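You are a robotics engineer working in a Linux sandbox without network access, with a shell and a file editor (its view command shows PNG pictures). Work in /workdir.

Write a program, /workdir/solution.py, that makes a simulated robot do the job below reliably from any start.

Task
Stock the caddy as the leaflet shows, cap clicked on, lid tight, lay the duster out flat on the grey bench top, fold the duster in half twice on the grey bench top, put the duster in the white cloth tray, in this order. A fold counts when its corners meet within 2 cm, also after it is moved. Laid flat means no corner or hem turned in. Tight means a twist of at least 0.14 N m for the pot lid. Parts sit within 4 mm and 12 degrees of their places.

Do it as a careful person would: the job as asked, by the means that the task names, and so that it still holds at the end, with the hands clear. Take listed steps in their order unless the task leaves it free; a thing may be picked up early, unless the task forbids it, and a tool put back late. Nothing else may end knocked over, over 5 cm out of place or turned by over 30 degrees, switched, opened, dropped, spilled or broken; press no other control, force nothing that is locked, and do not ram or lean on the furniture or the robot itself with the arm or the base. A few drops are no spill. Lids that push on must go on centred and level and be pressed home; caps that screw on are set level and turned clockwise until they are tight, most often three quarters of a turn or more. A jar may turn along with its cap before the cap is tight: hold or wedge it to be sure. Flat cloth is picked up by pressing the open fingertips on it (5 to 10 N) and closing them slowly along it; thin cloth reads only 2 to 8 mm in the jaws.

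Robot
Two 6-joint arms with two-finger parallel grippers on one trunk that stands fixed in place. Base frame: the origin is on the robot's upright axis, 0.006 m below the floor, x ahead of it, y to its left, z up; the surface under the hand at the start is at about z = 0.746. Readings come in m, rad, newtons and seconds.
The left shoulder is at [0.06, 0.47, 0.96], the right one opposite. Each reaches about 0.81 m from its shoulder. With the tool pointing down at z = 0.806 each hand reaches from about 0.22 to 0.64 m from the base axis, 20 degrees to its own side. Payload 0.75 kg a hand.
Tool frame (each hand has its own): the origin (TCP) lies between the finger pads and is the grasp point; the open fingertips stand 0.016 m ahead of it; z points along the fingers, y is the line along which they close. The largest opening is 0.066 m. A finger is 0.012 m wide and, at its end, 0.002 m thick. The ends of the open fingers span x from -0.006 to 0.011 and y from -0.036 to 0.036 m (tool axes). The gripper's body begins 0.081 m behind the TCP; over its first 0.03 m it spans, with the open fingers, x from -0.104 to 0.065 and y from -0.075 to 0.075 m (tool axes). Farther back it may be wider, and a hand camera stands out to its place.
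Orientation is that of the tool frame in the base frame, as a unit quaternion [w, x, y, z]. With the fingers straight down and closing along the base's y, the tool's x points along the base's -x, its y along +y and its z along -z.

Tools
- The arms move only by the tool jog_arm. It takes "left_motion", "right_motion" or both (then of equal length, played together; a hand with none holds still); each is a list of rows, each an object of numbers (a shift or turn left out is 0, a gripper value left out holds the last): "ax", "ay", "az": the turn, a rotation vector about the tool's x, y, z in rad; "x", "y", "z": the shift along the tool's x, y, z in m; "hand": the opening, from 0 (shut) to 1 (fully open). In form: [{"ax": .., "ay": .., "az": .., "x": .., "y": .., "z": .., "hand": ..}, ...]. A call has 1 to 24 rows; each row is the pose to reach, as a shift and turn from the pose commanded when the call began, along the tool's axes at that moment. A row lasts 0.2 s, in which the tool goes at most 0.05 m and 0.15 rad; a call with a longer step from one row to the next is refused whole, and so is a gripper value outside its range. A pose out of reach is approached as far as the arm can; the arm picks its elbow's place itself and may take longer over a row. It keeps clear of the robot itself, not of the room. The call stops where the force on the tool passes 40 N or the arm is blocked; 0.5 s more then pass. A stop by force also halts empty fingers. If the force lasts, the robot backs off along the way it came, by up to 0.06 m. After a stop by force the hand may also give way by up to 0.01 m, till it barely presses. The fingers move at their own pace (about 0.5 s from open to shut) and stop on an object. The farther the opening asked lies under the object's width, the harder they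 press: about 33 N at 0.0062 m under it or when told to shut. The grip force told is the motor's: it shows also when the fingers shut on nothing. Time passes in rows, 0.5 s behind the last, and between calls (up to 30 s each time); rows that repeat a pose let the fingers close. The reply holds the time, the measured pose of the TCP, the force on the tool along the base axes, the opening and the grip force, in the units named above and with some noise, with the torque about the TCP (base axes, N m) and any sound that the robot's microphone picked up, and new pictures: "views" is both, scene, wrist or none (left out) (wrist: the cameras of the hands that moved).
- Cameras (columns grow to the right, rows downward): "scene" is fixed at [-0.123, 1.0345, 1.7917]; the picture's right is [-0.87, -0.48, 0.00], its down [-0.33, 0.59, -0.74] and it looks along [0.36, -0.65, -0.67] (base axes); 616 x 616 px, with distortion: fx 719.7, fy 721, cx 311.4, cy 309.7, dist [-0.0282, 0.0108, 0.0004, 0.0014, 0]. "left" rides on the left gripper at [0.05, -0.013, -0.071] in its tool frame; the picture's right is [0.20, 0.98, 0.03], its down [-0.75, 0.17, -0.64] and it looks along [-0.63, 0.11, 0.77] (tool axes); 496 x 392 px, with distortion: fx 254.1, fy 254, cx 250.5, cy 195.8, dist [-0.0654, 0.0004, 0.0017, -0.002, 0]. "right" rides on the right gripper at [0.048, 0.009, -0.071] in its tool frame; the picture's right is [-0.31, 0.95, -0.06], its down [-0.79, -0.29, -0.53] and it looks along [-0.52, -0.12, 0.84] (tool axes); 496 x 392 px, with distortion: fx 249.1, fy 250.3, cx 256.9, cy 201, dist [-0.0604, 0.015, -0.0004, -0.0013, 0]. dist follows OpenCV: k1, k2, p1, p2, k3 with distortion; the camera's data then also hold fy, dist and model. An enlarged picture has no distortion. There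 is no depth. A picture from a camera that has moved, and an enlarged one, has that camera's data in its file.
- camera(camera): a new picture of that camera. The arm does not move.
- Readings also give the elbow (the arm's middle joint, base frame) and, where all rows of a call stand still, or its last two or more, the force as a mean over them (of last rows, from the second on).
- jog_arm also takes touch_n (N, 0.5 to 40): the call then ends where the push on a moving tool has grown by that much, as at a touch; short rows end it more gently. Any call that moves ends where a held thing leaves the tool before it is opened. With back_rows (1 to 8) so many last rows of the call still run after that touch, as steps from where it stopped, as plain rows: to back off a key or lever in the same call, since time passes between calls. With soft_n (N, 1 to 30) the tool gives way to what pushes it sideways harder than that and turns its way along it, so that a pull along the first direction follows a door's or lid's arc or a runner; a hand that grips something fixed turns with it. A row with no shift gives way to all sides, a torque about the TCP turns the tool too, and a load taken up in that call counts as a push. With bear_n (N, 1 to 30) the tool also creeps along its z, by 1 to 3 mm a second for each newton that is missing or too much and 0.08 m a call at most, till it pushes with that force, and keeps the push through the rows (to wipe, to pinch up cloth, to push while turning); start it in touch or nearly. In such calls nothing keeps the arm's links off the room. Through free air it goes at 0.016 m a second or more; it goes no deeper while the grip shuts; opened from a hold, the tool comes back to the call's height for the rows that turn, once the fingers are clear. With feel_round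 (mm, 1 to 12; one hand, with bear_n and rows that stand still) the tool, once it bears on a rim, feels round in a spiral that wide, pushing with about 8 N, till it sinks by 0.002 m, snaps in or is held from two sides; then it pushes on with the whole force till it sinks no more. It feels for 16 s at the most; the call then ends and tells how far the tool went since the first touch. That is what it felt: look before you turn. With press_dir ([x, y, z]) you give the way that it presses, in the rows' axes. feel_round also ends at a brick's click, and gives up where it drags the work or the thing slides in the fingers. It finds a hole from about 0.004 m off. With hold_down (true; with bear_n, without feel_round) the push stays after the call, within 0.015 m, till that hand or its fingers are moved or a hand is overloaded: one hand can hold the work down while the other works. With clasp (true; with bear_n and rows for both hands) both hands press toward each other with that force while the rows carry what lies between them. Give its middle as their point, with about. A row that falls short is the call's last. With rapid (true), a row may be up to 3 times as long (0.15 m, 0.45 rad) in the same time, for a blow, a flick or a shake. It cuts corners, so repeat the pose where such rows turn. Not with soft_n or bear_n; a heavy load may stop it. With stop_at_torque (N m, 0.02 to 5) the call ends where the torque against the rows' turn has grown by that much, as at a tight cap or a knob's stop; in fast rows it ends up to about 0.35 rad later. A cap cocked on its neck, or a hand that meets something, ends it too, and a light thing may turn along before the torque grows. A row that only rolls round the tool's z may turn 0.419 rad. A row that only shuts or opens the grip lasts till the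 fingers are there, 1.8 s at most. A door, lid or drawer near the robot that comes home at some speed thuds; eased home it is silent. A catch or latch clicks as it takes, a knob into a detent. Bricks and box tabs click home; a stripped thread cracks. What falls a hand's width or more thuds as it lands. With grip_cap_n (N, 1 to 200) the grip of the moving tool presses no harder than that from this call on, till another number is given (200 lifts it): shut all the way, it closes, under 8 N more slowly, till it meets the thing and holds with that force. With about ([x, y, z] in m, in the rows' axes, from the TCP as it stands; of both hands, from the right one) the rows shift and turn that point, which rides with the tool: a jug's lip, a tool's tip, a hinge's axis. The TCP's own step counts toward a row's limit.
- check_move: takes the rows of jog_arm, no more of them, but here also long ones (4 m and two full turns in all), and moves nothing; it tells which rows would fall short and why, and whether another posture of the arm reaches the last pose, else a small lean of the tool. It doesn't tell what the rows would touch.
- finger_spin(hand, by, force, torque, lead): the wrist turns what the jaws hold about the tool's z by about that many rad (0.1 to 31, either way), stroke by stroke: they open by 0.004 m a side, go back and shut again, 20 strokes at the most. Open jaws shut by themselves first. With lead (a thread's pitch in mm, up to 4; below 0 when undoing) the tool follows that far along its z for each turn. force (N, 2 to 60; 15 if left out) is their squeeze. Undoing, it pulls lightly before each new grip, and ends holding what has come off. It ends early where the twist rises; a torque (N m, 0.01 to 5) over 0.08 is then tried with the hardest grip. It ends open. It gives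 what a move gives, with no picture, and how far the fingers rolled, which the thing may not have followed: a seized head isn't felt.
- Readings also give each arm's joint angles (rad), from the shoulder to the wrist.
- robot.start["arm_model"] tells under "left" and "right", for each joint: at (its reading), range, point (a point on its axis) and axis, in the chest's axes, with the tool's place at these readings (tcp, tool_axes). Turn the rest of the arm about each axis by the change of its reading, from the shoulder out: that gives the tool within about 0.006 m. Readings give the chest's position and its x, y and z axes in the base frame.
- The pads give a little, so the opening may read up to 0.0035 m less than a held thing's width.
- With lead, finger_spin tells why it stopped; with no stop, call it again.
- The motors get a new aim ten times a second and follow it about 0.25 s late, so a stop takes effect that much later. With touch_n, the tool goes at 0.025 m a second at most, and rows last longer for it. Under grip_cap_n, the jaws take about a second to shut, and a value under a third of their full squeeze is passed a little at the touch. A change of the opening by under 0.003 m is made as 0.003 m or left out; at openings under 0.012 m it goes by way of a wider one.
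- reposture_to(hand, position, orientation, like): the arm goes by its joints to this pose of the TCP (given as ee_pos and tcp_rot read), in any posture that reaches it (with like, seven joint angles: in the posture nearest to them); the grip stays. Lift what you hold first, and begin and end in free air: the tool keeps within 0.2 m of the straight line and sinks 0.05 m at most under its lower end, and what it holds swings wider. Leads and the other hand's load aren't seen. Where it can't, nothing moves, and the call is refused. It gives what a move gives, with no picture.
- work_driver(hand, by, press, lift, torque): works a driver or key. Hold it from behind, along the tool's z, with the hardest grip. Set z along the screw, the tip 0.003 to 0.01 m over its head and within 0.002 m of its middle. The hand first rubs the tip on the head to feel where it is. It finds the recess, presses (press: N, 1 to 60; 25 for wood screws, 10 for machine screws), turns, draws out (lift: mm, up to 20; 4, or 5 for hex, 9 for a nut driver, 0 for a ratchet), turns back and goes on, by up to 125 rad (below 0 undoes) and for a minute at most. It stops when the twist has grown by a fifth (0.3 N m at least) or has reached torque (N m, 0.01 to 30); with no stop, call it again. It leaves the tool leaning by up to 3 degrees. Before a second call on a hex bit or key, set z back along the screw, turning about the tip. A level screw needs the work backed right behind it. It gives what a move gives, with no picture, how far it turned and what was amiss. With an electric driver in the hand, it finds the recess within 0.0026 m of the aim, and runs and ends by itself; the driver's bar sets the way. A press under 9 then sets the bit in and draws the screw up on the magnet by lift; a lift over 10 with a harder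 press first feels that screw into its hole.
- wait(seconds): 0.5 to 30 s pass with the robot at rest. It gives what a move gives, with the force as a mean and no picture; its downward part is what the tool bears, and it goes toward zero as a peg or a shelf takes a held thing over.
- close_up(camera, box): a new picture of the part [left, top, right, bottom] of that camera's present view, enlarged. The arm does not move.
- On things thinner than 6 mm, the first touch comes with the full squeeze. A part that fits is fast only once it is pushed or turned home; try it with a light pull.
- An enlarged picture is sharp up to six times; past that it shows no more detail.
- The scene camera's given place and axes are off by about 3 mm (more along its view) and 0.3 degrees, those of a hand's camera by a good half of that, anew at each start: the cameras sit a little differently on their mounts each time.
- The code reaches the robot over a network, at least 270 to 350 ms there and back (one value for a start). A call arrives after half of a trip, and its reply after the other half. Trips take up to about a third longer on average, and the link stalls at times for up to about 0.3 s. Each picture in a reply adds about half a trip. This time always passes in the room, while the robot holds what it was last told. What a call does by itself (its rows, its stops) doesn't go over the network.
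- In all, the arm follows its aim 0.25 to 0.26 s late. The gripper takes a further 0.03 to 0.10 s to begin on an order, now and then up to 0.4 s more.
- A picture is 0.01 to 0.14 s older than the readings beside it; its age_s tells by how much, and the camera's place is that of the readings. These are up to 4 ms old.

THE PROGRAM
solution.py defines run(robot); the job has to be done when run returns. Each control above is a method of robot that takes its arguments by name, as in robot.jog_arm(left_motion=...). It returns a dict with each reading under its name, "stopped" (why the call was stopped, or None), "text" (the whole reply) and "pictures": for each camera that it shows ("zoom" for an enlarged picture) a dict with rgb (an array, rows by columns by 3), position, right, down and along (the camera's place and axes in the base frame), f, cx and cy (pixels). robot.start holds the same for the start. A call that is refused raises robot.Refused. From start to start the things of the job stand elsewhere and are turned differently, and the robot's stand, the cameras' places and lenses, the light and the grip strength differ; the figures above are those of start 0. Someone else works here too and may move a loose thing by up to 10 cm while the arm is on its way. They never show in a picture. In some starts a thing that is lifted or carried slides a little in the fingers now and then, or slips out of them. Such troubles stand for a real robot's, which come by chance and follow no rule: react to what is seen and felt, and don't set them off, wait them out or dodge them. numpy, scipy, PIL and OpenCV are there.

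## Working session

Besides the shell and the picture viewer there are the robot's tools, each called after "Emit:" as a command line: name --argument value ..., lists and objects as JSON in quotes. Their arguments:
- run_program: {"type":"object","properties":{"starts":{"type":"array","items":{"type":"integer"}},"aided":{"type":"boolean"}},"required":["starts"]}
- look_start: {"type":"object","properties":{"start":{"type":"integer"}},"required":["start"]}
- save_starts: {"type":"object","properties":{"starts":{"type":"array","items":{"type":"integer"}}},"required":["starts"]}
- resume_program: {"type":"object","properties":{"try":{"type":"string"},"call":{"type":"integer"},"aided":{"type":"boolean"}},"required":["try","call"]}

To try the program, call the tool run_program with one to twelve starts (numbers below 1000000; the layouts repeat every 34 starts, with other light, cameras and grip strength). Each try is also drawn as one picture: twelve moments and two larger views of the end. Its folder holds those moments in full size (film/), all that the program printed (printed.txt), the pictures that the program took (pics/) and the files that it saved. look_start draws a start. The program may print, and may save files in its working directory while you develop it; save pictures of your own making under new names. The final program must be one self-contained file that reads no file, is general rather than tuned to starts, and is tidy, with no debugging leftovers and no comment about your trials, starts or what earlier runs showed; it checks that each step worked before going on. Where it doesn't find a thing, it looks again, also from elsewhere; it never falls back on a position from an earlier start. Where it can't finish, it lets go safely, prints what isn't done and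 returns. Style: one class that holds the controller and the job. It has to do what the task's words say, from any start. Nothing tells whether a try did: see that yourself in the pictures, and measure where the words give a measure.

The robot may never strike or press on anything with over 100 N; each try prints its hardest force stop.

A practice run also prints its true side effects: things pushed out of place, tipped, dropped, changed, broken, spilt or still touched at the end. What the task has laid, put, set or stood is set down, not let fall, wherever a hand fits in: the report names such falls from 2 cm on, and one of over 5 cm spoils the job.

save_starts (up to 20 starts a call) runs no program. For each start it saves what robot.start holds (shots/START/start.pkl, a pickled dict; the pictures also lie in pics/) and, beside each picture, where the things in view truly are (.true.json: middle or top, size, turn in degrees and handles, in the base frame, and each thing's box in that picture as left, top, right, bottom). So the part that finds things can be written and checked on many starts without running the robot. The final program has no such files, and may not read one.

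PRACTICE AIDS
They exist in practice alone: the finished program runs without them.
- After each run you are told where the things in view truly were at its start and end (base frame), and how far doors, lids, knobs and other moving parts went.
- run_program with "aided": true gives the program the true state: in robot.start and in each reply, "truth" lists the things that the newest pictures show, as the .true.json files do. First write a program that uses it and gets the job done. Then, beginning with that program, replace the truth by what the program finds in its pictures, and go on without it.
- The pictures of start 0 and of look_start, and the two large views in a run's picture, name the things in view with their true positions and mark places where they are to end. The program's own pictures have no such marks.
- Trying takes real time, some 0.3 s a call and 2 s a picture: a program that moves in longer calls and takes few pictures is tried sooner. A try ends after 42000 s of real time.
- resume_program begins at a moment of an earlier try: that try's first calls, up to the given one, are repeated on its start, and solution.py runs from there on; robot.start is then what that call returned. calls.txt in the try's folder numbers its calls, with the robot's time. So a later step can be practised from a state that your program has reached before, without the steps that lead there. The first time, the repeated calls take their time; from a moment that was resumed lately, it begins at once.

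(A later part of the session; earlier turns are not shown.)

```bash
cd /workdir && cut -d' ' -f3- runs/018*/notes.txt
```

```text
translate [  0.0   1.7   4.3  -0.0  -6.0   0.0] [ -0.0   0.3   7.3  -0.0  -6.9   0.0]
translate [  0.0   1.7   4.3  -0.0  -6.0   0.0] [ -0.4  -0.1   2.2  -0.2  -6.8   0.0]
translate [  0.0   1.7   4.2  -0.0  -5.9  -0.0] [  0.1   0.2   5.1   0.0  -6.0   0.0]
translate [  0.0   1.8   4.2   0.0  -5.9   0.0] [ -0.4   0.3   3.0  -0.2  -5.1   0.0]
translate [  0.0   1.8   4.1   0.0  -5.9  -0.0] [  0.2   1.7   3.8   0.1  -5.0   0.0]
translate [  0.0   1.8   4.1  -0.0  -5.9   0.0] [  0.3   1.4   4.8   0.1  -5.3   0.0]
translate [ -0.0   1.9   4.0  -0.0  -5.9  -0.0] [ -0.1  -0.3   7.7  -0.0  -8.3   0.0]
translate [  0.0   1.9   4.0   0.0  -5.9   0.0] [ -0.3   4.2   2.6  -0.1  -5.4   0.0]
translate [  0.0   0.0   0.0  -0.0   0.0   0.0] [  0.1   0.2   0.3   0.0   0.1   0.0]
translate [  0.0   0.0   0.0   0.0   0.0   0.0] [  0.0   0.0   0.0   0.0   0.0   0.0]
roll [  0.0   4.0   0.0   0.0   0.0  50.0] [  0.0   3.8  -0.2   0.0  -3.0  45.0]
roll [  0.0   4.0   0.0   0.0   0.0  50.0] [ -1.8  11.5  -0.4   2.1   2.9  46.0]
roll [  0.0   4.0   0.0   0.0   0.0  50.0] [  0.0   2.0   0.1   0.0   0.1  52.0]
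roll [  0.0   4.0   0.0   0.0   0.0  50.0] [  0.0   3.2   0.1   0.0  -0.0  51.0]
roll [  0.0   4.0   0.0   0.0   0.0  50.0] [ -0.3   2.3   0.1  -0.1  -0.0  49.0]
roll [  0.0   4.0   0.0   0.0   0.0  50.0] [  0.1   3.5  -0.1   0.0   0.2  48.0]
roll [  0.0   4.0   0.0   0.0   0.0  50.0] [  0.2   3.5  -0.1   0.1  -0.3  53.0]
roll [  0.0   4.0   0.0   0.0   0.0  50.0] [ -0.0   1.6   0.0  -0.0   0.2  52.0]
roll [  0.0   0.0   0.0   0.0   0.0  50.0] [  0.0   1.0   0.1   0.0   0.1  47.0]
roll [  0.0   0.0   0.0   0.0   0.0  50.0] [  0.0   1.8  -0.1   0.0  -0.0  53.0]
j2 [  0.0   4.0   0.0   0.0   0.0   0.0] [ -0.1   0.5   5.3  -0.1  -7.0   0.0]
j2 [  0.0   4.0   0.0   0.0   0.0   0.0] [ -0.0   6.5  -0.3  -0.0   0.0   0.0]
j2 [  0.0   4.0   0.0   0.0   0.0   0.0] [  0.1   1.9   2.3   0.0   0.2   0.0]
j2 [  0.0   4.0   0.0   0.0   0.0   0.0] [  0.4   6.9   1.9   0.2  -0.0   0.0]
j2 [  0.0   4.0   0.0   0.0   0.0   0.0] [ -0.6   2.3   0.1  -0.3   2.0   0.0]
j2 [  0.0   4.0   0.0   0.0   0.0   0.0] [  0.4   1.6  -0.1   0.2  -1.9   0.0]
j2 [  0.0   4.0   0.0   0.0   0.0   0.0] [ -0.5   3.7   0.2   1.8  -1.2   0.0]
j2 [  0.0   4.0   0.0   0.0   0.0   0.0] [  0.2   3.7   0.3  -3.9  -0.1   0.0]
j2 [  0.0   0.0   0.0   0.0   0.0   0.0] [  0.0   0.0   0.0   0.0   0.0   0.0]
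j2 [  0.0   0.0   0.0   0.0   0.0   0.0] [  0.0   0.0   0.0   0.0   0.0   0.0]
j5 [  2.0   0.0   0.0   0.0  -4.0   0.0] [ -0.1   1.0   1.7  -0.1  -9.0   0.0]
j5 [  2.0   0.0   0.0   0.0  -4.0   0.0] [  1.9  -0.2   0.2  -0.0   0.3   0.0]
j5 [  2.0   0.0   0.0   0.0  -4.0   0.0] [ -0.1   0.0  -0.0   2.0  -5.0  -1.0]
j5 [  2.0   0.0   0.0   0.0  -4.0   0.0] [  3.7   1.1  -0.1  -0.1  -0.1   0.0]
j5 [  2.0   0.0   0.0   0.0  -4.0   0.0] [  1.6   3.7   0.1   0.2  -1.8   1.0]
j5 [  2.0   0.0   0.0   0.0  -4.0   0.0] [  5.8   0.2   0.3  -3.1 -10.8   4.0]
j5 [  2.0   0.0   0.0   0.0  -4.0   0.0] [ -0.1   0.0  -0.0   0.9  -0.0  -5.0]
j5 [  2.0   0.0   0.0   0.0  -4.0   0.0] [  0.0   0.0   0.0   0.0   0.0   0.0]
j5 [  0.0   0.0   0.0   0.0   0.0   0.0] [  0.0   0.0   0.0   0.0   0.0   0.0]
j5 [  0.0   0.0   0.0   0.0   0.0   0.0] [  0.0   0.0   0.0   0.0   0.0   0.0]
```

```bash
cd /workdir && python3 - <<'EOF'
s=open('src/30_control.py').read()
s=s.replace('''        self.going = {hand: np.zeros(6) for hand in HANDS}
''','''        self.going = {hand: np.zeros(6) for hand in HANDS}
        self.sag = {hand: GRAVITY_LAG for hand in HANDS}
''')
a=s.index('    def lead(');b=s.index('    def play(')
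s=s[:a]+'''    def lead(self, hand, path):
        """Aims that run ahead of a joint path by what gravity and friction will hold each joint back."""
        anchor, aims = self.q[hand], []
        for q in path:
            moved = ((q - anchor) * self.going[hand] > 0) | (np.abs(q - anchor) > 0.35 * FRICTION_LAG)
            self.going[hand] = np.where(moved, np.sign(q - anchor), self.going[hand])
            anchor = np.where(moved, q, anchor)
            aims.append(q - self.sag[hand] + self.going[hand] * FRICTION_LAG)
        return np.array(aims)

    def strain(self, hand, q, force):
        """How far the aims must lie beyond a posture for the fingers to push straight down."""
        return -force * joint_rates(hand, q + self.zero[hand], PADS)[5] / STIFFNESS

'''+s[b:]
a=s.index('            if not reply["whole"]:\n                self.aim');b=s.index('    @staticmethod\n    def row')
s=s[:a]+'''            if not reply["whole"]:
                self.aim[hand], self.sag[hand], self.going[hand] = self.q[hand], GRAVITY_LAG, np.zeros(6)
        return reply

'''+s[b:]
a=s.index('    def follow(');b=s.index('    @staticmethod\n    def eased')
s=s[:a]+'''    def follow(self, paths, widths=None, touching=False):
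        """Move one or both arms along joint paths; in free air, learn how far they sag."""
        if any(q[1] > JOINT_HIGH[1] + 0.06 or q[2] < JOINT_LOW[2] - 0.15 for path in paths.values() for q in path):
            raise RuntimeError("a way leads out of reach")
        reply = self.play({hand: self.lead(hand, path) for hand, path in paths.items()}, widths)
        if reply["stopped"]:
            raise RuntimeError(reply["stopped"])
        if reply["whole"] and not touching:
            for hand in paths:
                change = self.q[hand] - self.aim[hand] + self.going[hand] * FRICTION_LAG - self.sag[hand]
                self.sag[hand] = self.sag[hand] + np.clip(change - 0.5 * np.clip(change, -0.005, 0.005), -0.03, 0.03)

'''+s[b:]
a=s.index('    def swing_to(')
s=s[:a]+'''    def slide(self, hand, goal, step=0.02, width=None, touching=False):
        self.follow({hand: self.straight_path(hand, self.tool(hand), goal, step)}, {hand: width}, touching)

    def approach(self, hand, goal, gaps, way=-UP):
        """Near a pose by stages, so that the arm learns its lag without turning back."""
        for gap in gaps:
            self.slide(hand, shifted(goal, -gap * way), 0.012)
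            if length(self.tool(hand)[:3, 3] - goal[:3, 3] + gap * way) > 0.018:
                raise RuntimeError("something is in the hand's way")

    def set_jaws(self, hand, width):
        return self.play({hand: [self.aim[hand]]}, {hand: width})

    def stir(self, hand, radius):
        """Swing the fingertips once round by the wrist alone."""
        tool = forward(hand, self.aim[hand])
        wrist = carry(tool, -HAND_LENGTH * UP)
        swings = radius / (HAND_LENGTH + 0.03) * heading(np.arange(10) * 0.7 + 900 * radius)
        self.play({hand: [backward(hand, hinge(turn(way), wrist) @ tool) for way in swings] + [self.aim[hand]]})

    def push(self, hand, force):
        """Push straight down for a moment; gives what was heard."""
        aim, strain = self.aim[hand], self.strain(hand, self.q[hand], force)
        parts = np.r_[np.linspace(0, 1, int(force / 3) + 2)[1:], 1, 1, 0.5, 0]
        return self.play({hand: aim + np.outer(parts, strain)})["text"]

'''
open('src/30_control.py','w').write(s)

s=open('src/10_head.py').read()
s=s.replace("FRICTION_LAG = np.array([0.0025, 0.011, 0.007, 0.005, 0.004, 0.0035])","FRICTION_LAG = np.array([0.0025, 0.012, 0.0075, 0.005, 0.004, 0.0035])")
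s=s.replace('''GRIP_AT = {"can": 0.064, "oil": 0.046, "pot": 0.038, "cap": 0.014, "lid": 0.009}
''','''GRIP_AT = {"can": 0.064, "oil": 0.046, "pot": 0.037, "cap": 0.014, "lid": 0.009,
           "brush": 0.072, "rod": 0.086, "stone": 0.078}
LOW_GRIP_AT = {"brush": 0.038, "rod": 0.048, "stone": 0.042}
# The parts in the leaflet's order: their hole, and the heights of their foot when it
# is home, when it meets the rim and when it is clear of what it goes into or onto.
SEATS = {"can": ("can", 0.007, 0.03, 0.03), "oil": ("oil", 0.007, 0.03, 0.03),
         "pot": ("pot", 0.007, 0.03, 0.03), "cap": ("can", 0.087, 0.094, 0.108),
         "lid": ("pot", 0.051, 0.059, 0.059), "brush": ("brush", 0.007, 0.03, 0.03),
         "rod": ("rod", 0.007, 0.03, 0.03), "stone": ("stone", 0.007, 0.03, 0.03)}
LEANS = (0.0, 0.2, -0.2, 0.35, -0.4, 0.5, 0.65, 0.8, 0.95)
''').replace("CADDY_FLOOR = 0.007\n","")
s=s.replace('''        gaps = [np.hypot(x, y) - RADIUS[name], z - HEIGHT[name], -z]
''','''        radius = RADIUS[name] - (name == "oil") * 0.009 * ramp(z, 0.062, 0.082)
        gaps = [np.hypot(x, y) - radius, z - HEIGHT[name], -z]
''')
s=s.replace('''def body_points(name):''','''def grip_of(along, lean):
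    """The pose in the tool's frame of a thing that is held so far from its foot, at this lean."""
    rotation = about_y(lean) @ np.diag([-1.0, 1.0, -1.0])
    return pose(rotation, PADS + 0.001 * (abs(lean) > 1.2) * UP - along * rotation[:, 2])


def body_points(name):''')
open('src/10_head.py','w').write(s)

s=open('src/35_plan.py').read()
s=s.replace('''        return self.follow({hand: path}, {hand: width})''','''        self.follow({hand: path}, {hand: width})

    def park(self, points):
        """Take both arms out of the scene camera's way to some points."""
        goals = {hand: self.resting_posture(hand, points) for hand in HANDS}
        paths = {hand: self.route(hand, q) for hand, q in goals.items() if np.abs(q - self.q[hand]).max() > 0.05}
        if paths:
            self.follow(paths)''')
open('src/35_plan.py','w').write(s)

s=open('src/40_look.py').read()
a=s.index('    def balance(');b=s.index('    def gaze(')
s=s[:a]+'''    def balance(self, camera, view, centre):
        """Correct a camera's white balance by the bench round a place."""
        colours = sample(view["image"], project(view, level_grid(centre, 0.22, 0.008))).reshape(-1, 3)
        value = colours.mean(1)
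        plain = (value > 0.4) & (np.ptp(colours, axis=1) < 0.35 * value)
        if plain.sum() > 60:
            self.grey[camera] = self.grey[camera] * np.percentile(colours[plain], 60, axis=0)

'''+s[b:]
s=s.replace('''            self.swing_to({hand: self.resting_posture(hand, points) for hand in HANDS})
''','''            self.park(points)
            self.balance("scene", self.look("scene"), middle)
''').replace('''        area = level_grid(np.array([0.45, 0.1, self.level]), 0.5, 0.05)[:, 6:-5].reshape(-1, 3)
''','''        middle = np.array([0.45, 0.1, self.level])
        area = level_grid(middle, 0.5, 0.05)[:, 6:-5].reshape(-1, 3)
''').replace('''            self.travel(hand, q)
            view = self.look(hand, self.caddy_corners()''','''            self.travel(hand, q)
            if len(sightings) < 2:
                self.balance(hand, self.look(hand), self.place["caddy"][:3, 3] - 0.1 * EX)
            view = self.look(hand, self.caddy_corners()''')
s=s.replace("x = least_squares(misfit, x, max_nfev=5).x",'x = least_squares(misfit, x, loss="soft_l1", f_scale=3.0, max_nfev=12).x')
open('src/40_look.py','w').write(s.rstrip()+'\n')

s=open('src/50_find.py').read()
a=s.index('    def survey(')
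s=s[:a]+'''    def hover(self, hand, target, distance, yaw=0.0, lean=0.0):
        """Bring a hand's camera over a place, as nearly from above as the arm allows."""
        for more in np.arange(0, 1.3, 0.1):
            way = bearing(target - SHOULDER[hand])
            q = self.posture(hand, self.viewing_pose(hand, target, pointing_down(way + yaw, lean + more, way),
                                                     distance * (1 + 0.4 * more)))
            if joint_room(q) > 0.05 and self.clearance(hand, q) > 0.03:
                self.travel(hand, q, OPENING)
                return True
        return False

    def nearer_hand(self, place):
        return min(HANDS, key=lambda hand: length(place - SHOULDER[hand]))

    def outlooks(self, near):
        """Ever new views of the bench, as (camera, view, the place looked at), beginning near a place."""
        area = self.work_area(0.06)
        area = area[(area[:, 0] > 0.22) & (np.abs(area[:, 1] - near[1]) < 0.7)]
        weights = 0.1 + np.exp(-(length(area - near) / 0.25) ** 2)
        for _ in range(3):
            self.park(np.repeat(area, np.round(8 * weights / weights.max()).astype(int), 0))
            yield "scene", self.look("scene"), near
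            weights *= [0.05 + any(self.hidden(hand, self.q[hand], [spot]) for hand in HANDS) for spot in area]
        spots = self.work_area(0.24)
        spots = spots[(np.abs(spots[:, 1]) < 0.6) & (spots[:, 0] < 0.6)] + 0.1 * EX
        for spot in [near, *spots[np.argsort(length(spots - near))]]:
            hand = self.nearer_hand(spot)
            if not self.held[hand] and self.hover(hand, spot, 0.34):
                yield hand, self.look(hand), spot

    def survey(self, names, near, limit=14):
        """Look for things that stand on the bench until all are found."""
        for name in names:
            self.place.pop(name, None)
        for camera, view, _ in itertools.islice(self.outlooks(near), limit):
            for name in names:
                if name not in self.place:
                    self.search(name, camera, view)
            if all(name in self.place for name in names):
                break

    def find_bars(self, names, near):
        """Look from two sides for bars that lie near a place."""
        hand, views = self.nearer_hand(near), []
        centre = flat(near) + (self.level + 0.014) * UP
        for yaw in (-0.7, 0.7):
            if self.hover(hand, centre, 0.31, yaw):
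                views.append(self.look(hand, centre + 0.17 * heading(np.arange(8) * np.pi / 4)))
        for name in names:
            guesses = [frame for view in views for score, frame in lying_poses(view, name, centre, 0.14) if score > 0.2]
            score, frame = max((polish(views, outline_of(name), guess, [0.06, 0.06, 0.1, 0.003, 0.006, 0.003],
                                       0.05 * UP) for guess in guesses), key=lambda entry: entry[0], default=(0, None))
            self.note('bar', name, score, frame is not None and self.miss(name, frame))  #D
            if score > (0.46 if name == "stone" else 0.33):
                self.place[name] = frame
'''
open('src/50_find.py','w').write(s)

open('src/60_stock.py','w').write('''
    # ------------------------------------------------------------ planning holds

    def ease(self, hand, tool, width, skip, load=None, rises=(0.02, 0.045, 0.075)):
        """How good a pose is that is reached from above: the more, the better; None if it won't do."""
        q = self.posture(hand, tool)
        if joint_room(q) < 0 or carry(tool, hand_points(width))[:, 2].min() < self.level - 0.003:
            return None
        way = [q] + [self.posture(hand, shifted(tool, rise * UP)) for rise in rises]
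        gap = min(self.clearance(hand, p, width, (*skip, "bench", "duster"), load) for p in way)
        if gap < 0.001 or joint_room(way[-1]) < -0.02 or np.abs(way[-1] - q).max() > 0.8:
            return None
        return min(gap, 0.015) * 50 + min(joint_room(q), 0.2) - 0.08 * (abs(q[3]) + abs(q[5]))

    def best_hold(self, hand, load):
        """The best tool pose that takes a thing with a given grip: (ease, pose) or None."""
        name, grip = load
        options = []
        for roll in np.arange(BARS[name][0] * 2 if name in BARS else 32):
            roll *= np.pi / (BARS[name][0] if name in BARS else 16)
            tool = self.place[name] @ pose(about_z(roll), 0) @ inverse(grip)
            if abs(tool[2, 1]) < 0.25:
                ease = self.ease(hand, tool, 2 * RADIUS[name] + 0.014, (name, "rest"))
                options += [(ease - abs(tool[2, 1]), tool)] if ease is not None else []
        return max(options, key=lambda option: option[0], default=None)

    def best_placing(self, hand, load, goal, skip=()):
        """The best tool pose that gives a held thing a pose, turned about the upright at will."""
        name, grip = load
        options = []
        for yaw in np.arange(32) * np.pi / 16:
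            tool = hinge(about_z(yaw), carry(goal, HEIGHT[name] / 2 * UP)) @ goal @ inverse(grip)
            ease = self.ease(hand, tool, 2 * RADIUS[name] + 0.008, skip, load)
            if ease is not None:
                options.append((ease + 0.2 * (name == "stone" and abs(np.sin(2 * yaw)) < 0.1), tool))
        return max(options, key=lambda option: option[0], default=None)

    def best_carry(self, hand, name, goal, skip, grips):
        """The first of some grips that suits both a thing's place and its goal: (grip, tool pose) or None."""
        options = []
        for rank, grip in enumerate(grips):
            hold = self.best_hold(hand, (name, grip))
            placing = hold and (goal is None and (0.0,) or self.best_placing(hand, (name, grip), goal, skip))
            if placing:
                options.append((hold[0] + placing[0] - 0.12 * rank, grip, hold[1]))
            if len(options) == 2:
                break
        return max(options, key=lambda option: option[0])[1:] if options else None

    def seat(self, name, height=None):
        """A part's pose in the caddy, or at another height over it."""
        hole, home = SEATS[name][:2]
        return self.place["caddy"] @ pose(np.eye(3), [*HOLES[hole][:2], home if height is None else height])

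    def free_spots(self, name, near):
        """Places on the bench with room for a thing and in easy reach of the stocking hand, the best first."""
        spots = self.work_area(0.02)
        room = np.min([distance_to(other, frame, spots + 0.008 * UP)
                       for other, frame in self.place.items() if other != name], 0)
        reach = length(flat(spots - SHOULDER[self.stocker]))
        cost = length(flat(spots - near)) - 4 * np.minimum(room, 0.08)
        good = (room > 0.04) & (reach > 0.3) & (reach < 0.56) & (self.bench_margin(spots) > 0.06)
        return spots[good][np.argsort(cost[good])]

    def bench_margin(self, spots):
        return spots[:, 0] - 0.28

    # ------------------------------------------------------------ picking and placing

    def load_pose(self, hand):
        return self.tool(hand) @ self.held[hand][1]

    def holds(self, hand, name):
        return -0.007 < self.width(hand) - 2 * RADIUS[name] < 0.005

    def sight(self, hand, name):
        """Correct a thing's place by a close look from the hand; gives how far it was off."""
        guess, middle = self.place[name], HEIGHT[name] / 2 * UP
        if name in BARS:
            view = self.look(hand, self.extent(name, margin=0.012))
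            score, frame = polish([view], outline_of(name), guess, [0.015, 0.04, 0.05, 0.003, 0.001, 0.003], middle)
            self.note('sight', name, score, self.miss(name, frame)); self.draw(view, outline_of(name), frame, name)  #D
        else:
            score, frame = self.confirm(name, hand, guess, 0.012)
        if score < 0.25:
            self.lost[name] = self.place.pop(name)[:3, 3]
            raise RuntimeError(f"the {name} is not where it was")
        self.place[name] = frame
        return length(carry(frame, middle) - carry(guess, middle))

    def close_on(self, hand, name, frame):
        """Shut the jaws on a thing that has this pose, which they centre between them."""
        self.set_jaws(hand, 0.0)
        self.note('closed', hand, name, self.width(hand))  #D
        if not self.holds(hand, name):
            raise RuntimeError(f"the jaws missed the {name}")
        grip = inverse(self.tool(hand)) @ frame
        pinched = carry(grip, carry(inverse(grip), PADS) * UP)
        self.held[hand] = (name, shifted(hinge(swing(grip[:3, 2], grip[:3, 2] * [1, 0, 1]), pinched) @ grip,
                                         -pinched * EY))

    def pick(self, hand, name, grip, tool):
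        width = min(2 * RADIUS[name] + 0.016, OPENING)
        rise = self.extent(name)[:, 2].max() - carry(tool, TIPS)[2] + 0.025
        self.travel(hand, self.posture(hand, shifted(tool, (rise + 0.01) * UP)), OPENING)
        self.sight(hand, name)
        hold = self.best_hold(hand, (name, grip))
        if not hold:
            raise RuntimeError(f"the {name} can't be taken this way")
        tool = hold[1]
        self.slide(hand, shifted(tool, (rise - 0.012) * UP), width=width)
        if name not in BARS and self.sight(hand, name) > 0.004:
            raise RuntimeError(f"the {name} has moved")
        self.approach(hand, tool, (0.007,))
        self.slide(hand, tool, touching=True)
        self.note('pick', name, (self.tool(hand) - tool)[:3, 3] * 1000, 'lean', np.arccos(-tool[2, 2]))  #D
        self.lost[name] = self.place[name][:3, 3]
        self.close_on(hand, name, tool @ grip)
        del self.place[name]
        self.slide(hand, shifted(tool, 0.045 * UP))

    def set_down(self, hand, tool):
        """Set the load down at a tool pose and draw the hand back."""
        name = self.held[hand][0]
        self.travel(hand, self.posture(hand, shifted(tool, 0.045 * UP)))
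        self.approach(hand, tool, (0.008,))
        self.slide(hand, shifted(tool, -0.003 * UP), 0.005, touching=True)
        self.place[name] = self.load_pose(hand)
        if name not in BARS:
            self.place[name] = pose(np.eye(3), flat(self.place[name][:3, 3]) + self.level * UP)
        self.let_go(hand)

    def let_go(self, hand):
        name = self.held[hand][0]
        rise = self.extent(name, self.load_pose(hand))[:, 2].max() - carry(self.tool(hand), TIPS)[2] + 0.035
        self.set_jaws(hand, 2 * RADIUS[name] + 0.009)
        self.held[hand] = None
        self.slide(hand, shifted(self.tool(hand), rise * UP))

    def meeting(self, giver, grip):
        """Tool poses of giver and taker at which a bar passes into the taker's grip."""
        taker, (name, given) = OTHER[giver], self.held[giver]
        random, options = np.random.default_rng(0), []
        for _ in range(700):
            spot = np.array([random.uniform(0.34, 0.44), random.uniform(-0.1, 0.1), self.level + random.uniform(0.07, 0.22)])
            rotation = (about_z(SENSE[giver] * np.pi / 2 + random.uniform(-0.7, 0.7)) @ about_y(random.uniform(0.6, 1.1))
                        @ about_z(random.uniform(-0.6, 0.6)))
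            frame = pose(rotation, spot - 0.06 * rotation[:, 2])
            sides = BARS[name][0]
            tools = {giver: min((frame @ pose(about_z(flip), 0) @ inverse(given) for flip in (0, np.pi)), key=lambda tool: tool[2, 2]),
                     taker: frame @ pose(about_z(random.integers(sides) * 2 * np.pi / sides), 0) @ inverse(grip)}
            postures = {hand: self.posture(hand, tools[hand]) for hand in HANDS}
            room = min(*map(joint_room, postures.values()), joint_room(self.posture(taker, shifted(tools[taker], 0.06 * frame[:3, 2]))))
            if room > 0.1:
                first, second = (carry(tool, hand_points(0.03)[hand_points(0.03)[:, 2] < -0.03]) for tool in tools.values())
                gap = min(length(first[:, None] - second).min(), *(self.clearance(hand, postures[hand]) for hand in HANDS))
                options.append((min(room, 0.4) + 30 * min(gap, 0.04) - 2 * spot[2]
                                - 0.05 * sum(abs(q[3]) + abs(q[5]) for q in postures.values()), tools))
        if not options:
            raise RuntimeError("the hands can't meet")
        return max(options, key=lambda option: option[0])[1]

    def hand_over(self, giver):
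        """Pass a bar that one hand holds across to the other, which takes it by its upper end."""
        taker, name = OTHER[giver], self.held[giver][0]
        grips = [grip_of(GRIP_AT[name], lean) for lean in LEANS]
        placings = [self.best_placing(taker, (name, grip), self.seat(name), ("caddy",)) for grip in grips]
        grip = grips[np.argmax([placing[0] - 0.1 * rank if placing else -9 for rank, placing in enumerate(placings)])]
        tools = self.meeting(giver, grip)
        relation = inverse(tools[giver] @ self.held[giver][1]) @ tools[taker]
        self.travel(giver, self.posture(giver, tools[giver]))
        frame = self.load_pose(giver)
        start = shifted(frame @ relation, 0.06 * frame[:3, 2])
        self.follow({taker: self.route(taker, self.posture(taker, shifted(start, 0.04 * flat(frame[:3, 2]))))
                     + self.straight_path(taker, shifted(start, 0.04 * flat(frame[:3, 2])), start)}, {taker: 0.04})
        views = [self.look(hand, self.extent(name, frame, 0.01)) for hand in HANDS]
        score, seen = self.fit_bar(views, name, frame, [0.02, 0.05, 0.05, 0.002, 0.002, 0.003])
        self.note('meet', score, (inverse(frame) @ seen)[:3, 3] * 1000, np.degrees(turn_vector((inverse(frame) @ seen)[:3, :3])), self.miss(name, seen))  #D
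        for view in views: self.draw(view, outline_of(name), seen, 'meet_' + name)  #D
        tool = (seen if score > 0.2 else frame) @ relation
        self.approach(taker, tool, (0.045, 0.012, 0.0), -frame[:3, 2])
        self.close_on(taker, name, tool @ grip)
        self.held[giver] = None
        self.set_jaws(giver, 0.034)
        self.slide(giver, self.tool(giver) @ pose(np.eye(3), -0.05 * UP))
        spine = self.arm_spine(taker, self.q[taker])[:, :3]
        self.follow({giver: self.route(giver, self.resting_posture(giver, self.caddy_corners(), spine))})

    @staticmethod
    def fit_bar(views, name, guess, spread):
        """The pose of a held bar; the six-sided rod may be held by its flats or by its edges."""
        rolls = (0.0, np.pi / 6) if name == "rod" else (0.0,)
        return max((polish(views, outline_of(name), guess @ pose(about_z(roll), 0), spread, GRIP_AT[name] * UP)
                    for roll in rolls), key=lambda entry: entry[0])

    def fetch(self, name):
        """Take a part into the stocking hand, or else move it to where that can be done."""
        hand, skip = self.stocker, ("caddy", SEATS[name][0])
        if name in BARS:
            grips = [grip_of(LOW_GRIP_AT[name], lean) for lean in (1.57, 1.35, 1.8, -1.57)]
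            plan = self.best_carry(OTHER[hand], name, None, skip, grips)
            if plan:
                self.pick(OTHER[hand], name, *plan)
                return self.hand_over(OTHER[hand])
        else:
            grips = [grip_of(GRIP_AT[name], lean) for lean in LEANS]
            plan = self.best_carry(hand, name, self.seat(name), skip, grips[:-1])
            if plan:
                return self.pick(hand, name, *plan)
        raise RuntimeError(f"the {name} is out of reach")

    # ------------------------------------------------------------ stocking

    def check_load(self, hand):
        """Measure how a part sits in the hand, and where the caddy under it stands."""
        name = self.held[hand][0]
        points = np.vstack([self.extent(name, self.load_pose(hand), 0.008),
                            carry(self.seat(name, CADDY_SIZE[2]), box_corners((0.06, 0.06, 0)))])
        views = [self.look(hand, points), self.look("scene", points)]
        guess, pivot = self.load_pose(hand), GRIP_AT[name] * UP
        caddy, shares, _ = fit_pose(views[:1], caddy_outline, self.place["caddy"], [0, 0, 0.02, 0.004, 0.004, 0],
                                    (0.005, 0.003, 0.002, 0.001))
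        spread = np.array([0.015, 0.05, 0.05 * (name in BARS), 0.002, 0.001, 0.003])
        score, frame = self.fit_bar(views, name, guess, spread)
        self.note('load', name, 'caddy', shares, (caddy - self.place["caddy"])[:3, 3] * 1000, 'polish', score, (frame - guess)[:3, 3] * 1000)  #D
        frame, found, _ = fit_pose(views, outline_of(name), frame, spread / 2, (0.0012, 0.0007), pivot)
        self.note('   fit', found, (frame - guess)[:3, 3] * 1000, np.degrees(turn_vector((inverse(guess) @ frame)[:3, :3])), self.miss(name, frame))  #D
        for view in views: self.draw(view, [outline_of(name), caddy_outline], [frame, caddy], 'held_' + name)  #D
        self.place["caddy"] = caddy
        self.held[hand] = (name, inverse(self.tool(hand)) @ frame)

    def upright(self, hand, name):
        """The tool pose near the present one that has the load upright at its seat."""
        frame = self.load_pose(hand)
        return pose(swing(frame[:3, 2], UP) @ frame[:3, :3], self.seat(name)[:3, 3]) @ inverse(self.held[hand][1])

    def foot_height(self, hand):
        return self.load_pose(hand)[2, 3] - self.level

    def enter(self, hand, name, aside):
        """Lower a part past the rim, stirring it if it stands on that; gives whether it went in."""
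        _, home, rim, _ = SEATS[name]
        tool = shifted(self.upright(hand, name), aside + (rim - home) * UP)
        self.approach(hand, tool, (0.007, 0.0035))
        self.note('over', (self.load_pose(hand) - self.seat(name, rim))[:3, 3] * 1000)  #D
        self.slide(hand, shifted(tool, -0.004 * UP), 0.003, touching=True)
        for radius in (0.0025, 0.0035, 0.0045, 0.006, 0.0):
            self.note('down', (self.load_pose(hand) - self.seat(name, rim))[:3, 3] * 1000, self.force(hand))  #D
            if self.foot_height(hand) < rim - 0.002:
                return True
            if radius:
                self.stir(hand, radius)
        return False

    def fit_in(self, hand):
        """Bring the held part home in the caddy."""
        name = self.held[hand][0]
        hole, home, rim, clear = SEATS[name]
        placing = self.best_placing(hand, self.held[hand], self.seat(name), ("caddy", hole))
        if not placing:
            raise RuntimeError(f"the {name} can't be placed with this grip")
        self.travel(hand, self.posture(hand, shifted(placing[1], (clear - home + 0.03) * UP)))
        for attempt in range(7):
            self.slide(hand, shifted(self.upright(hand, name), (rim - home + 0.012 + 0.006 * (name == "cap")) * UP), 0.012)
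            self.check_load(hand)
            if self.enter(hand, name, 0.002 * (attempt > 1) * heading(attempt * 2.4)):
                break
        else:
            raise RuntimeError(f"the {name} doesn't go in")
        for _ in range(5):
            before = self.foot_height(hand)
            self.slide(hand, shifted(self.upright(hand, name), max(before - home - 0.01, -0.002) * UP), 0.005, touching=True)
            self.note('sink', (self.load_pose(hand) - self.seat(name))[:3, 3] * 1000, self.force(hand))  #D
            if self.foot_height(hand) < home + 0.002:
                break
            if self.foot_height(hand) > before - 0.002:
                self.stir(hand, 0.003)
        if name == "cap":
            for force in (10, 18, 24, 28):
                heard = self.push(hand, force)
                if "snap" in heard or "click" in heard:
                    break
        self.place[name] = self.seat(name)
        self.let_go(hand)

    def lid_stroke(self, hand):
        """Tool poses that turn the lid clockwise, as far and as upright as there is room for."""
        frame, options = self.seat("lid"), []
        way = bearing(frame[:3, 3] - SHOULDER[hand])
        for lean in (0.0, 0.15, 0.3, 0.45, 0.6, 0.75, 0.9):
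            runs, last = [[]], None
            for yaw in np.arange(2.6, -2.6, -0.1):
                tool = pose(about_z(way + yaw), frame[:3, 3]) @ inverse(grip_of(0.008, lean))
                q = self.posture(hand, tool)
                if last is not None and np.abs(q - last).max() > 0.35:
                    runs.append([])
                if self.ease(hand, tool, 0.056, ("lid", "pot"), rises=(0.03,)) is None or q[1] > JOINT_HIGH[1] - 0.03:
                    runs.append([])
                else:
                    runs[-1].append(tool)
                last = q
            stroke = max(runs, key=len)
            options.append((min(len(stroke), 16) - 10 * lean, stroke))
        stroke = max(options, key=lambda option: option[0])[1]
        return stroke[max(0, len(stroke) // 2 - 10):][:20]

    def tighten_lid(self, hand):
        stroke = self.lid_stroke(hand)
        self.note('stroke', len(stroke), np.arccos(-stroke[0][2, 2]))  #D
        self.travel(hand, self.posture(hand, shifted(stroke[0], 0.035 * UP)), 0.058)
        for count in range(6):
            self.approach(hand, stroke[0], (0.005, 0.0))
            self.set_jaws(hand, 0.0)
            path = [self.posture(hand, tool) for tool in [stroke[0]] * 4 + stroke]
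            aims = self.lead(hand, path)
            forces = np.minimum(np.arange(1, len(path) + 1) * 3.0, self.lid_force[count])
            self.play({hand: aims + [self.strain(hand, q, force) for q, force in zip(path, forces)]})
            self.note('turned', self.force(hand), self.now[hand + '_moment'], self.width(hand), (self.tool(hand) - stroke[-1])[:3, 3] * 1000, (self.q[hand] - path[-1]) * 1000)  #D
            self.play({hand: [aims[-1]] * 2})
            self.set_jaws(hand, 0.058)
            self.look('scene', self.caddy_corners()); self.look(hand, self.extent('lid', margin=.03)); self.note([(self.true(n)['yaw'], self.true(n)['tilt'], self.true(n)['centre']) for n in ('lid', 'pot', 'caddy')])  #D
            self.follow({hand: [self.posture(hand, shifted(tool, 0.01 * UP)) for tool in stroke[::-1]]})
        self.slide(hand, shifted(stroke[0], 0.05 * UP))
''')
s=open('src/30_control.py').read().replace("        self.stocked = set()\n","        self.lost = {}\n        self.stocker = \"left\"\n");open('src/30_control.py','w').write(s)
s=open('dev/harness.py').read().replace("for h in HANDS})\n    def call","for h in HANDS}); self.__dict__.setdefault('lost', {}); self.stocker = 'left'\n    def call");open('dev/harness.py','w').write(s)
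EOF
cat > tmp/x8.py <<'EOF'
STATE='/workdir/runs/015_start1/state_122_row.pkl'
def experiment(j):
    h='left';j.call('wait',seconds=.5);j.grey['right']=j.grey['right']*[.86,.8,.86];j.lid_force=[5,5,5,5,12,18]
    for n in ('cap','lid'): j.fetch(n);j.fit_in(h);j.mark(n)
    j.tighten_lid(h);j.mark('tight')
    j.find_bars(list(BARS),j.place['rest'][:3,3])
    for n in BARS: j.fetch(n);j.mark('has_'+n);j.fit_in(h);j.mark(n)
EOF
python3 build.py tmp/x8.py
```

```text
(no output)
```

Emit:
resume_program --try "015_start1" --call 122 --aided true

```text
start 1: the program ran to its end; ended at 589 s after 195 calls; force stops 0; side effects: none; picture: runs/019_start1/film.png
truly, at the start (base frame, m): care caddy middle [0.513, 0.212, 0.761], turned -91.0 degrees; spray can middle [0.39, 0.393, 0.797], turned -151.0 degrees; grease pot middle [0.378, 0.129, 0.772], turned 153.0 degrees; oil bottle middle [0.536, 0.396, 0.796], turned 115.0 degrees; wire brush middle [0.392, -0.287, 0.765], turned -106.0 degrees; brass rod middle [0.349, -0.27, 0.764], turned 78.0 degrees; polishing stone middle [0.304, -0.289, 0.76], turned 76.0 degrees; can cap middle [0.353, -0.014, 0.76], turned 99.0 degrees; pot lid middle [0.381, -0.121, 0.753], turned 28.0 degrees; duster middle [0.554, -0.073, 0.764], its own corners [[0.469, -0.009, 0.747], [0.477, -0.124, 0.765], [0.623, -0.083, 0.747], [0.597, 0.039, 0.747]], 29% lying open; tool rest middle [0.35, -0.245, 0.752], turned -104.0 degrees; cloth tray middle [0.532, -0.421, 0.759], turned -106.0 degrees
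truly, at the end (base frame, m): care caddy middle [0.514, 0.212, 0.761], turned -91.0 degrees; spray can middle [0.533, 0.276, 0.804], turned -160.0 degrees; grease pot middle [0.53, 0.155, 0.779], turned -87.0 degrees; oil bottle middle [0.532, 0.216, 0.803], turned 38.0 degrees; wire brush middle [0.483, 0.276, 0.809], turned 44.0 degrees; brass rod middle [0.482, 0.218, 0.808], turned -6.0 degrees; polishing stone middle [0.481, 0.155, 0.803], turned -2.0 degrees; can cap middle [0.533, 0.276, 0.847], turned 133.0 degrees; pot lid middle [0.53, 0.155, 0.803], turned -178.0 degrees; duster middle [0.554, -0.073, 0.764], its own corners [[0.469, -0.009, 0.747], [0.477, -0.124, 0.765], [0.623, -0.083, 0.747], [0.597, 0.039, 0.747]], 29% lying open; white cloth tray top [0.532, -0.421, 0.75], turned -106.0 degrees; leaflet middle [0.757, 0.261, 0.879], turned -92.0 degrees; tool rest middle [0.348, -0.242, 0.752], turned -105.0 degrees; cloth tray middle [0.532, -0.421, 0.759], turned -106.0 degrees
```

```bash
cd /workdir && cut -c1-220 runs/019*/notes.txt
```

```text
[125 206.9] confirm cap left 0.996 0.775 [358.39 -16.94 748.71] -0.0 ('vs truth', [0.4, -0.9, -0.5], 99.0, 0)
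[127 209.3] confirm cap left 0.9973 0.8125 [358.52 -16.77 748.71] 0.0 ('vs truth', [0.5, -0.7, -0.5], 99.0, 0)
[129 213.2] pick cap [-0.71  1.19 -1.9 ] lean 0.0
[130 215.0] closed left cap 0.0337
[135 223.8] load cap caddy [0.21] [-0.23 -0.02  0.  ] polish 0.4961 [ 2.49 -0.39 -0.83]
[135 223.8]    fit [0.76 0.72] [ 1.95 -0.46 -0.59] [ 0.19 -3.38 -0.  ] ('vs truth', [0.2, -0.2, -1.3], 132.0, 0)
[137 227.9] over [ 0.35 -1.83  3.31]
[138 229.8] down [ 1.07  0.66 -3.84] [ 1.8 -1.1  2.4]
[139 231.3] sink [2.16 0.09 0.34] [ 3.4 -1.4  8.5]
[140 233.8]    >> jog_arm None | heard: snap
[142 237.0] MARK cap real 32 cpu 1
[144 242.4] confirm lid left 1.0 0.9882 [ 386.43 -123.69  748.71] 0.0 ('vs truth', [0.5, -0.6, -0.8], 28.0, 0)
[146 244.5] confirm lid left 1.0 1.0 [ 386.38 -124.2   748.71] -0.0 ('vs truth', [0.5, -1.1, -0.8], 28.0, 0)
[148 248.2] pick lid [ 1.07 -0.68  2.09] lean 0.5
[149 250.0] closed left lid 0.0458
[154 257.1] load lid caddy [0.32] [-0.07  0.45  0.  ] polish 0.5101 [-0.11  0.19  0.25]
[154 257.1]    fit [0.85 0.49] [-0.45 -0.09  0.79] [0.31 0.21 0.  ] ('vs truth', [-0.4, -0.2, -0.5], 116.0, 0)
[156 261.4] over [-0.07 -1.13  4.68]
[157 263.2] down [-0.11  0.1  -4.04] [-2.2  1.5  5.2]
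[158 264.8] sink [ 1.23 -0.36  3.85] [-7.2  5.8  8.2]
[160 269.4] sink [ 1.73 -1.24  3.43] [ 0.2 -1.4 13. ]
[162 274.1] sink [ 1.81 -1.51  3.25] [-2.6 -0.6 10.6]
[164 278.7] sink [ 1.59 -1.15  3.07] [ 2.4 -3.2 10.6]
[166 283.3] sink [ 1.53 -0.98  3.1 ] [-2.8  1.8  5. ]
[169 289.3] MARK lid real 90 cpu 2
[169 289.3] stroke 20 0.0
[174 304.4] turned [ 8.4 -4.8  2.7] [0.09, 0.1, 0.05] 0.0458 [ 0.14  2.77 -2.31] [-4.01 -1.26 10.45 -0.48 -6.25  6.19]
[178 307.0] [(6.0, 0, [0.53, 0.153, 0.806]), (85.0, 0, [0.53, 0.153, 0.779]), (-91.0, 0, [0.514, 0.212, 0.761])]
[183 323.4] turned [ 8.7 -6.   3.6] [0.06, 0.18, 0.02] 0.0455 [-1.31 -2.13  0.69] [  3.98  -8.16  13.58   1.18 -13.17   7.19]
[187 326.0] [(-103.0, 0, [0.53, 0.155, 0.805]), (82.0, 0, [0.53, 0.155, 0.779]), (-91.0, 0, [0.514, 0.212, 0.761])]
[192 342.9] turned [ 1.6 -1.9  5. ] [-0.19, -0.02, 0.04] 0.0458 [ 1.19 -0.21  0.47] [-0.73  2.15 -5.81 -0.38  0.79  4.19]
[196 345.5] [(148.0, 0, [0.53, 0.154, 0.805]), (77.0, 0, [0.53, 0.154, 0.779]), (-91.0, 0, [0.514, 0.212, 0.761])]
[201 362.1] turned [ 7.8 -6.   3.3] [0.12, 0.09, 0.02] 0.0459 [-0.47  0.72 -0.68] [-0.48 -4.59 11.34 -0.29 -8.19  0.19]
[205 364.6] [(39.0, 0, [0.529, 0.154, 0.804]), (27.0, 0, [0.529, 0.154, 0.779]), (-91.0, 0, [0.514, 0.212, 0.761])]
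[210 381.2] turned [ 4.3 -3.4 10.4] [-0.08, 0.11, 0.12] 0.0454 [-0.09 -1.08  1.06] [ 2.25 -0.74 -2.19 -1.73  0.84 11.19]
[214 383.8] [(-70.0, 0, [0.53, 0.154, 0.803]), (15.0, 0, [0.53, 0.154, 0.779]), (-91.0, 0, [0.514, 0.212, 0.761])]
[219 400.2] turned [ 6.9 -4.7 13.9] [0.09, 0.08, 0.13] 0.0459 [-0.71 -0.52  0.3 ] [ 0.94 -2.23  3.32  1.51 -1.39 12.19]
[223 402.8] [(-178.0, 0, [0.53, 0.155, 0.803]), (-87.0, 0, [0.53, 0.155, 0.779]), (-91.0, 0, [0.514, 0.212, 0.761])]
[225 410.6] MARK tight real 210 cpu 3
[229 416.6] bar brush 0.5041 ('vs truth', [3.2, -0.6, -2.4], -106.0, 90)
[229 416.6] bar rod 0.6156 ('vs truth', [2.2, -0.8, -3.5], 78.0, 90)
[229 416.6] bar stone 0.6476 ('vs truth', [1.4, -2.2, -2.7], 76.0, 99)
[231 429.5] sight brush 0.7237 ('vs truth', [1.7, -1.8, -1.2], -106.0, 90)
[234 434.9] pick brush [-1.05  0.26 -0.34] lean 0.0355
[235 436.2] closed right brush 0.0127
[241 451.3] meet 0.6151 [ 1.69 -1.13  0.58] [-0.54 -2.29  0.16] ('vs truth', [0.7, 0.0, 0.1], 80.0, 61)
[245 458.8] closed left brush 0.0127
[248 464.9] MARK has_brush real 264 cpu 11
[252 469.8] load brush caddy [0.27] [ 0.22 -0.26  0.  ] polish 0.3955 [ 0.91 -0.9  -1.11]
[252 469.8]    fit [0.6  0.49] [ 0.59 -0.71 -1.71] [-0.55  0.02  3.44] ('vs truth', [-0.6, -0.3, -0.8], 43.0, 1)
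[254 474.1] over [-0.64 -0.37  3.26]
[255 476.0] down [ 1.05 -1.03 -2.21] [1.4 0.3 1.1]
[256 477.6] sink [-0.04  0.38 11.12] [-0.5  0.   1. ]
[257 479.3] sink [-0.33 -1.71  1.59] [ 2.1 -1.   0.7]
[259 482.5] MARK brush real 280 cpu 11
[261 485.2] sight rod 0.7001 ('vs truth', [1.8, -1.3, -2.8], 76.0, 90)
[264 490.7] pick rod [0.25 0.65 2.47] lean 0.0444
[265 492.0] closed right rod 0.0127
[270 501.8] meet 0.4657 [-0.84 -0.5   1.05] [-0.16 -0.35 31.5 ] ('vs truth', [0.0, -0.8, -1.5], 79.0, 116)
[274 510.1] closed left rod 0.0113
[277 516.2] MARK has_rod real 314 cpu 13
[281 523.7] load rod caddy [0.41] [ 0.11 -0.24  0.  ] polish 0.4439 [1.04 0.18 1.31]
[281 523.7]    fit [0.39 0.7 ] [0.18 0.27 0.73] [ 0.13 -0.36 -1.34] ('vs truth', [-0.7, -0.7, -0.5], -7.0, 179)
[283 528.2] over [-0.05 -0.87  3.51]
[284 530.1] down [-0.21  1.14 -5.16] [-1.9  0.4 -0.1]
[285 531.8] sink [-0.36  0.06  8.16] [1.5 0.1 0.3]
[286 533.4] sink [-0.53 -0.23  0.22] [-0.5 -0.1  5.4]
[288 536.6] MARK rod real 336 cpu 14
[290 539.7] sight stone 0.7209 ('vs truth', [2.7, -1.7, -3.0], 76.0, 99)
[293 545.2] pick stone [ 1.45  0.66 -0.16] lean 0.0834
[294 546.5] closed right stone 0.0109
[299 557.1] meet 0.7478 [-3.11  0.64  1.48] [ 0.69  2.04 -0.91] ('vs truth', [0.1, -0.6, -0.8], 34.0, 127)
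[303 564.5] closed left stone 0.0109
[306 571.1] MARK has_stone real 370 cpu 16
[310 575.9] load stone caddy [0.31] [0.02 0.16 0.  ] polish 0.5756 [0.71 0.02 0.98]
[310 575.9]    fit [0.92 0.82] [0.38 0.03 1.19] [ 0.08 -0.58  4.61] ('vs truth', [-0.2, -0.1, 0.3], -2.0, 180)
[312 580.1] over [ 0.48 -0.06  4.38]
[313 582.0] down [-0.84 -0.41 -3.66] [ 0.2 -0.4  1.9]
[314 583.7] sink [-0.37  0.96  9.88] [-0.7  0.3  2.1]
[315 585.5] sink [-0.68  0.71  1.02] [ 2.5 -1.6  9.4]
[317 588.6] MARK stone real 388 cpu 16
```

```bash
cd /workdir && python3 tmp/mont.py tmp/b.png 4 340 runs/019_start1/fit_*meet*.jpg $(ls runs/019_start1/fit_*held*.jpg | tail -6); cat > tmp/x9.py <<'EOF'
STATE='/workdir/runs/019_start1/state_225_tight.pkl'
def experiment(j):
    h='left';j.call('wait',seconds=.5)
    S=j.lid_stroke(h)[5:15];F=j.seat('lid');way=bearing(F[:3,3]-SHOULDER[h])
    S2=[pose(about_z(way+y),F[:3,3])@inverse(grip_of(.008,.5)) for y in np.arange(1.1,.1,-.1)]
    for stroke,fs in ((S,(0,20,26,32)),(S2,(0,20,30))):
      j.travel(h,j.posture(h,shifted(stroke[0],.035*UP)),.058)
      for f in fs:
        j.approach(h,stroke[0],(.005,0))
        if f: j.set_jaws(h,0)
        path=[j.posture(h,t) for t in [stroke[0]]*8+stroke];aims=j.lead(h,path);forces=np.minimum(np.arange(1,len(path)+1)*3.5,f)
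        j.play({h:aims+[j.strain(h,q,x) for q,x in zip(path,forces)]});M=[j.now['left_moment'][2]]
        j.note('turned',f,j.force(h),j.width(h),(j.tool(h)-stroke[-1])[:3,3]*1000,(j.q[h]-path[-1])*1000)
        for k in range(4): j.call('wait',seconds=.5);M.append(j.now['left_moment'][2])
        j.play({h:[aims[-1]]*2});j.set_jaws(h,.058)
        j.look(h,j.extent('lid',margin=.03));j.note(M,[(j.true(n)['yaw'],j.true(n)['tilt'],j.true(n)['centre']) for n in ('lid','pot','caddy')])
        j.follow({h:[j.posture(h,shifted(t,.01*UP)) for t in stroke[::-1]]})
      j.slide(h,shifted(stroke[0],.05*UP))
EOF
python3 build.py tmp/x9.py
```

```text
(no output)
```

Emit:
resume_program --try "019_start1" --call 225 --aided true

```text
start 1: the program ran to its end; ended at 566 s after 87 calls; force stops 0; side effects: none; picture: runs/020_start1/film.png
truly, at the start (base frame, m): care caddy middle [0.513, 0.212, 0.761], turned -91.0 degrees; spray can middle [0.39, 0.393, 0.797], turned -151.0 degrees; grease pot middle [0.378, 0.129, 0.772], turned 153.0 degrees; oil bottle middle [0.536, 0.396, 0.796], turned 115.0 degrees; wire brush middle [0.392, -0.287, 0.765], turned -106.0 degrees; brass rod middle [0.349, -0.27, 0.764], turned 78.0 degrees; polishing stone middle [0.304, -0.289, 0.76], turned 76.0 degrees; can cap middle [0.353, -0.014, 0.76], turned 99.0 degrees; pot lid middle [0.381, -0.121, 0.753], turned 28.0 degrees; duster middle [0.554, -0.073, 0.764], its own corners [[0.469, -0.009, 0.747], [0.477, -0.124, 0.765], [0.623, -0.083, 0.747], [0.597, 0.039, 0.747]], 29% lying open; tool rest middle [0.35, -0.245, 0.752], turned -104.0 degrees; cloth tray middle [0.532, -0.421, 0.759], turned -106.0 degrees
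truly, at the end (base frame, m): care caddy middle [0.505, 0.219, 0.761], turned -96.0 degrees; spray can middle [0.529, 0.281, 0.804], turned -165.0 degrees; grease pot middle [0.515, 0.159, 0.779], turned 21.0 degrees; oil bottle middle [0.524, 0.222, 0.803], turned 34.0 degrees; wire brush middle [0.392, -0.287, 0.765], turned -106.0 degrees; brass rod middle [0.349, -0.27, 0.764], turned 78.0 degrees; polishing stone middle [0.304, -0.289, 0.76], turned 76.0 degrees; can cap middle [0.529, 0.281, 0.847], turned 127.0 degrees; pot lid middle [0.515, 0.159, 0.803], turned -79.0 degrees; duster middle [0.554, -0.073, 0.764], its own corners [[0.469, -0.009, 0.747], [0.477, -0.124, 0.765], [0.623, -0.083, 0.747], [0.597, 0.039, 0.747]], 29% lying open; grey bench top top [0.595, -0.093, 0.746], turned -88.0 degrees; white cloth tray top [0.532, -0.421, 0.75], turned -106.0 degrees; leaflet middle [0.757, 0.261, 0.879], turned -92.0 degrees; tool rest middle [0.35, -0.245, 0.752], turned -104.0 degrees; cloth tray middle [0.532, -0.421, 0.759], turned -106.0 degrees
```

```bash
cd /workdir && cut -c1-220 runs/020*/notes.txt
```

```text
[230 422.3] turned 0 [-6.1  3.5 -0.7] 0.058 [ 0.   -0.93  0.2 ] [ -0.47   5.12 -10.7    5.36   8.13   5.25]
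[237 430.4] [0.03, 0.02, 0.05, 0.03, 0.03] [(-178.0, 0, [0.53, 0.155, 0.803]), (-87.0, 0, [0.53, 0.155, 0.779]), (-91.0, 0, [0.514, 0.212, 0.761])]
[242 443.4] turned 20 [ 3.  -2.8 19.4] 0.0456 [ 1.03  0.57 -2.07] [ -1.18  11.74 -15.88  -1.89  10.15  19.25]
[249 451.6] [0.18, 0.03, 0.05, 0.04, 0.03] [(131.0, 0, [0.532, 0.153, 0.803]), (-138.0, 0, [0.532, 0.153, 0.779]), (-91.0, 0, [0.514, 0.212, 0.761])]
[254 464.4] turned 26 [ 0.8 -0.1 25.8] 0.0452 [ 0.26  1.66 -0.56] [-4.8   2.86 -3.61  6.24  6.36 15.25]
[261 472.4] [0.19, 0.06, 0.07, 0.01, 0.04] [(79.0, 0, [0.531, 0.154, 0.803]), (171.0, 0, [0.531, 0.154, 0.779]), (-91.0, 0, [0.514, 0.212, 0.761])]
[266 485.3] turned 32 [ 3.9 -1.8 22.3] 0.0424 [ -2.14   3.6  -16.66] [ -2.52  24.7    8.99  -1.66 -12.47  31.25]
[273 493.3] [0.23, 0.12, 0.08, 0.06, 0.01] [(19.0, 0, [0.529, 0.153, 0.803]), (112.0, 0, [0.529, 0.153, 0.779]), (-92.0, 0, [0.513, 0.212, 0.761])]
[279 511.0] turned 0 [ 5.5 -4.  -2.9] 0.0584 [ 1.06  1.27 -0.21] [-2.01  2.88 -6.78 -0.89 10.28  0.13]
[286 518.9] [-0.02, 0.01, -0.01, 0.05, 0.03] [(19.0, 0, [0.529, 0.153, 0.803]), (112.0, 0, [0.529, 0.153, 0.779]), (-92.0, 0, [0.513, 0.212, 0.761])]
[291 531.5] turned 20 [10.8 -8.3 13.2] 0.0455 [-6.14  2.22 -2.25] [ 6.27 -2.48  2.55 -2.99 33.6  14.13]
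[298 539.7] [0.19, 0.09, 0.05, 0.09, 0.02] [(-32.0, 0, [0.525, 0.156, 0.803]), (67.0, 0, [0.525, 0.156, 0.779]), (-94.0, 0, [0.51, 0.214, 0.761])]
[303 552.4] turned 30 [11.5 -9.4 13.4] 0.0427 [-17.45   6.64 -18.84] [13.28 16.82 14.66  1.02 58.6  26.13]
[310 560.7] [0.19, 0.1, 0.06, 0.01, 0.0] [(-84.0, 0, [0.517, 0.159, 0.803]), (15.0, 0, [0.517, 0.159, 0.779]), (-96.0, 0, [0.505, 0.219, 0.761])]
```

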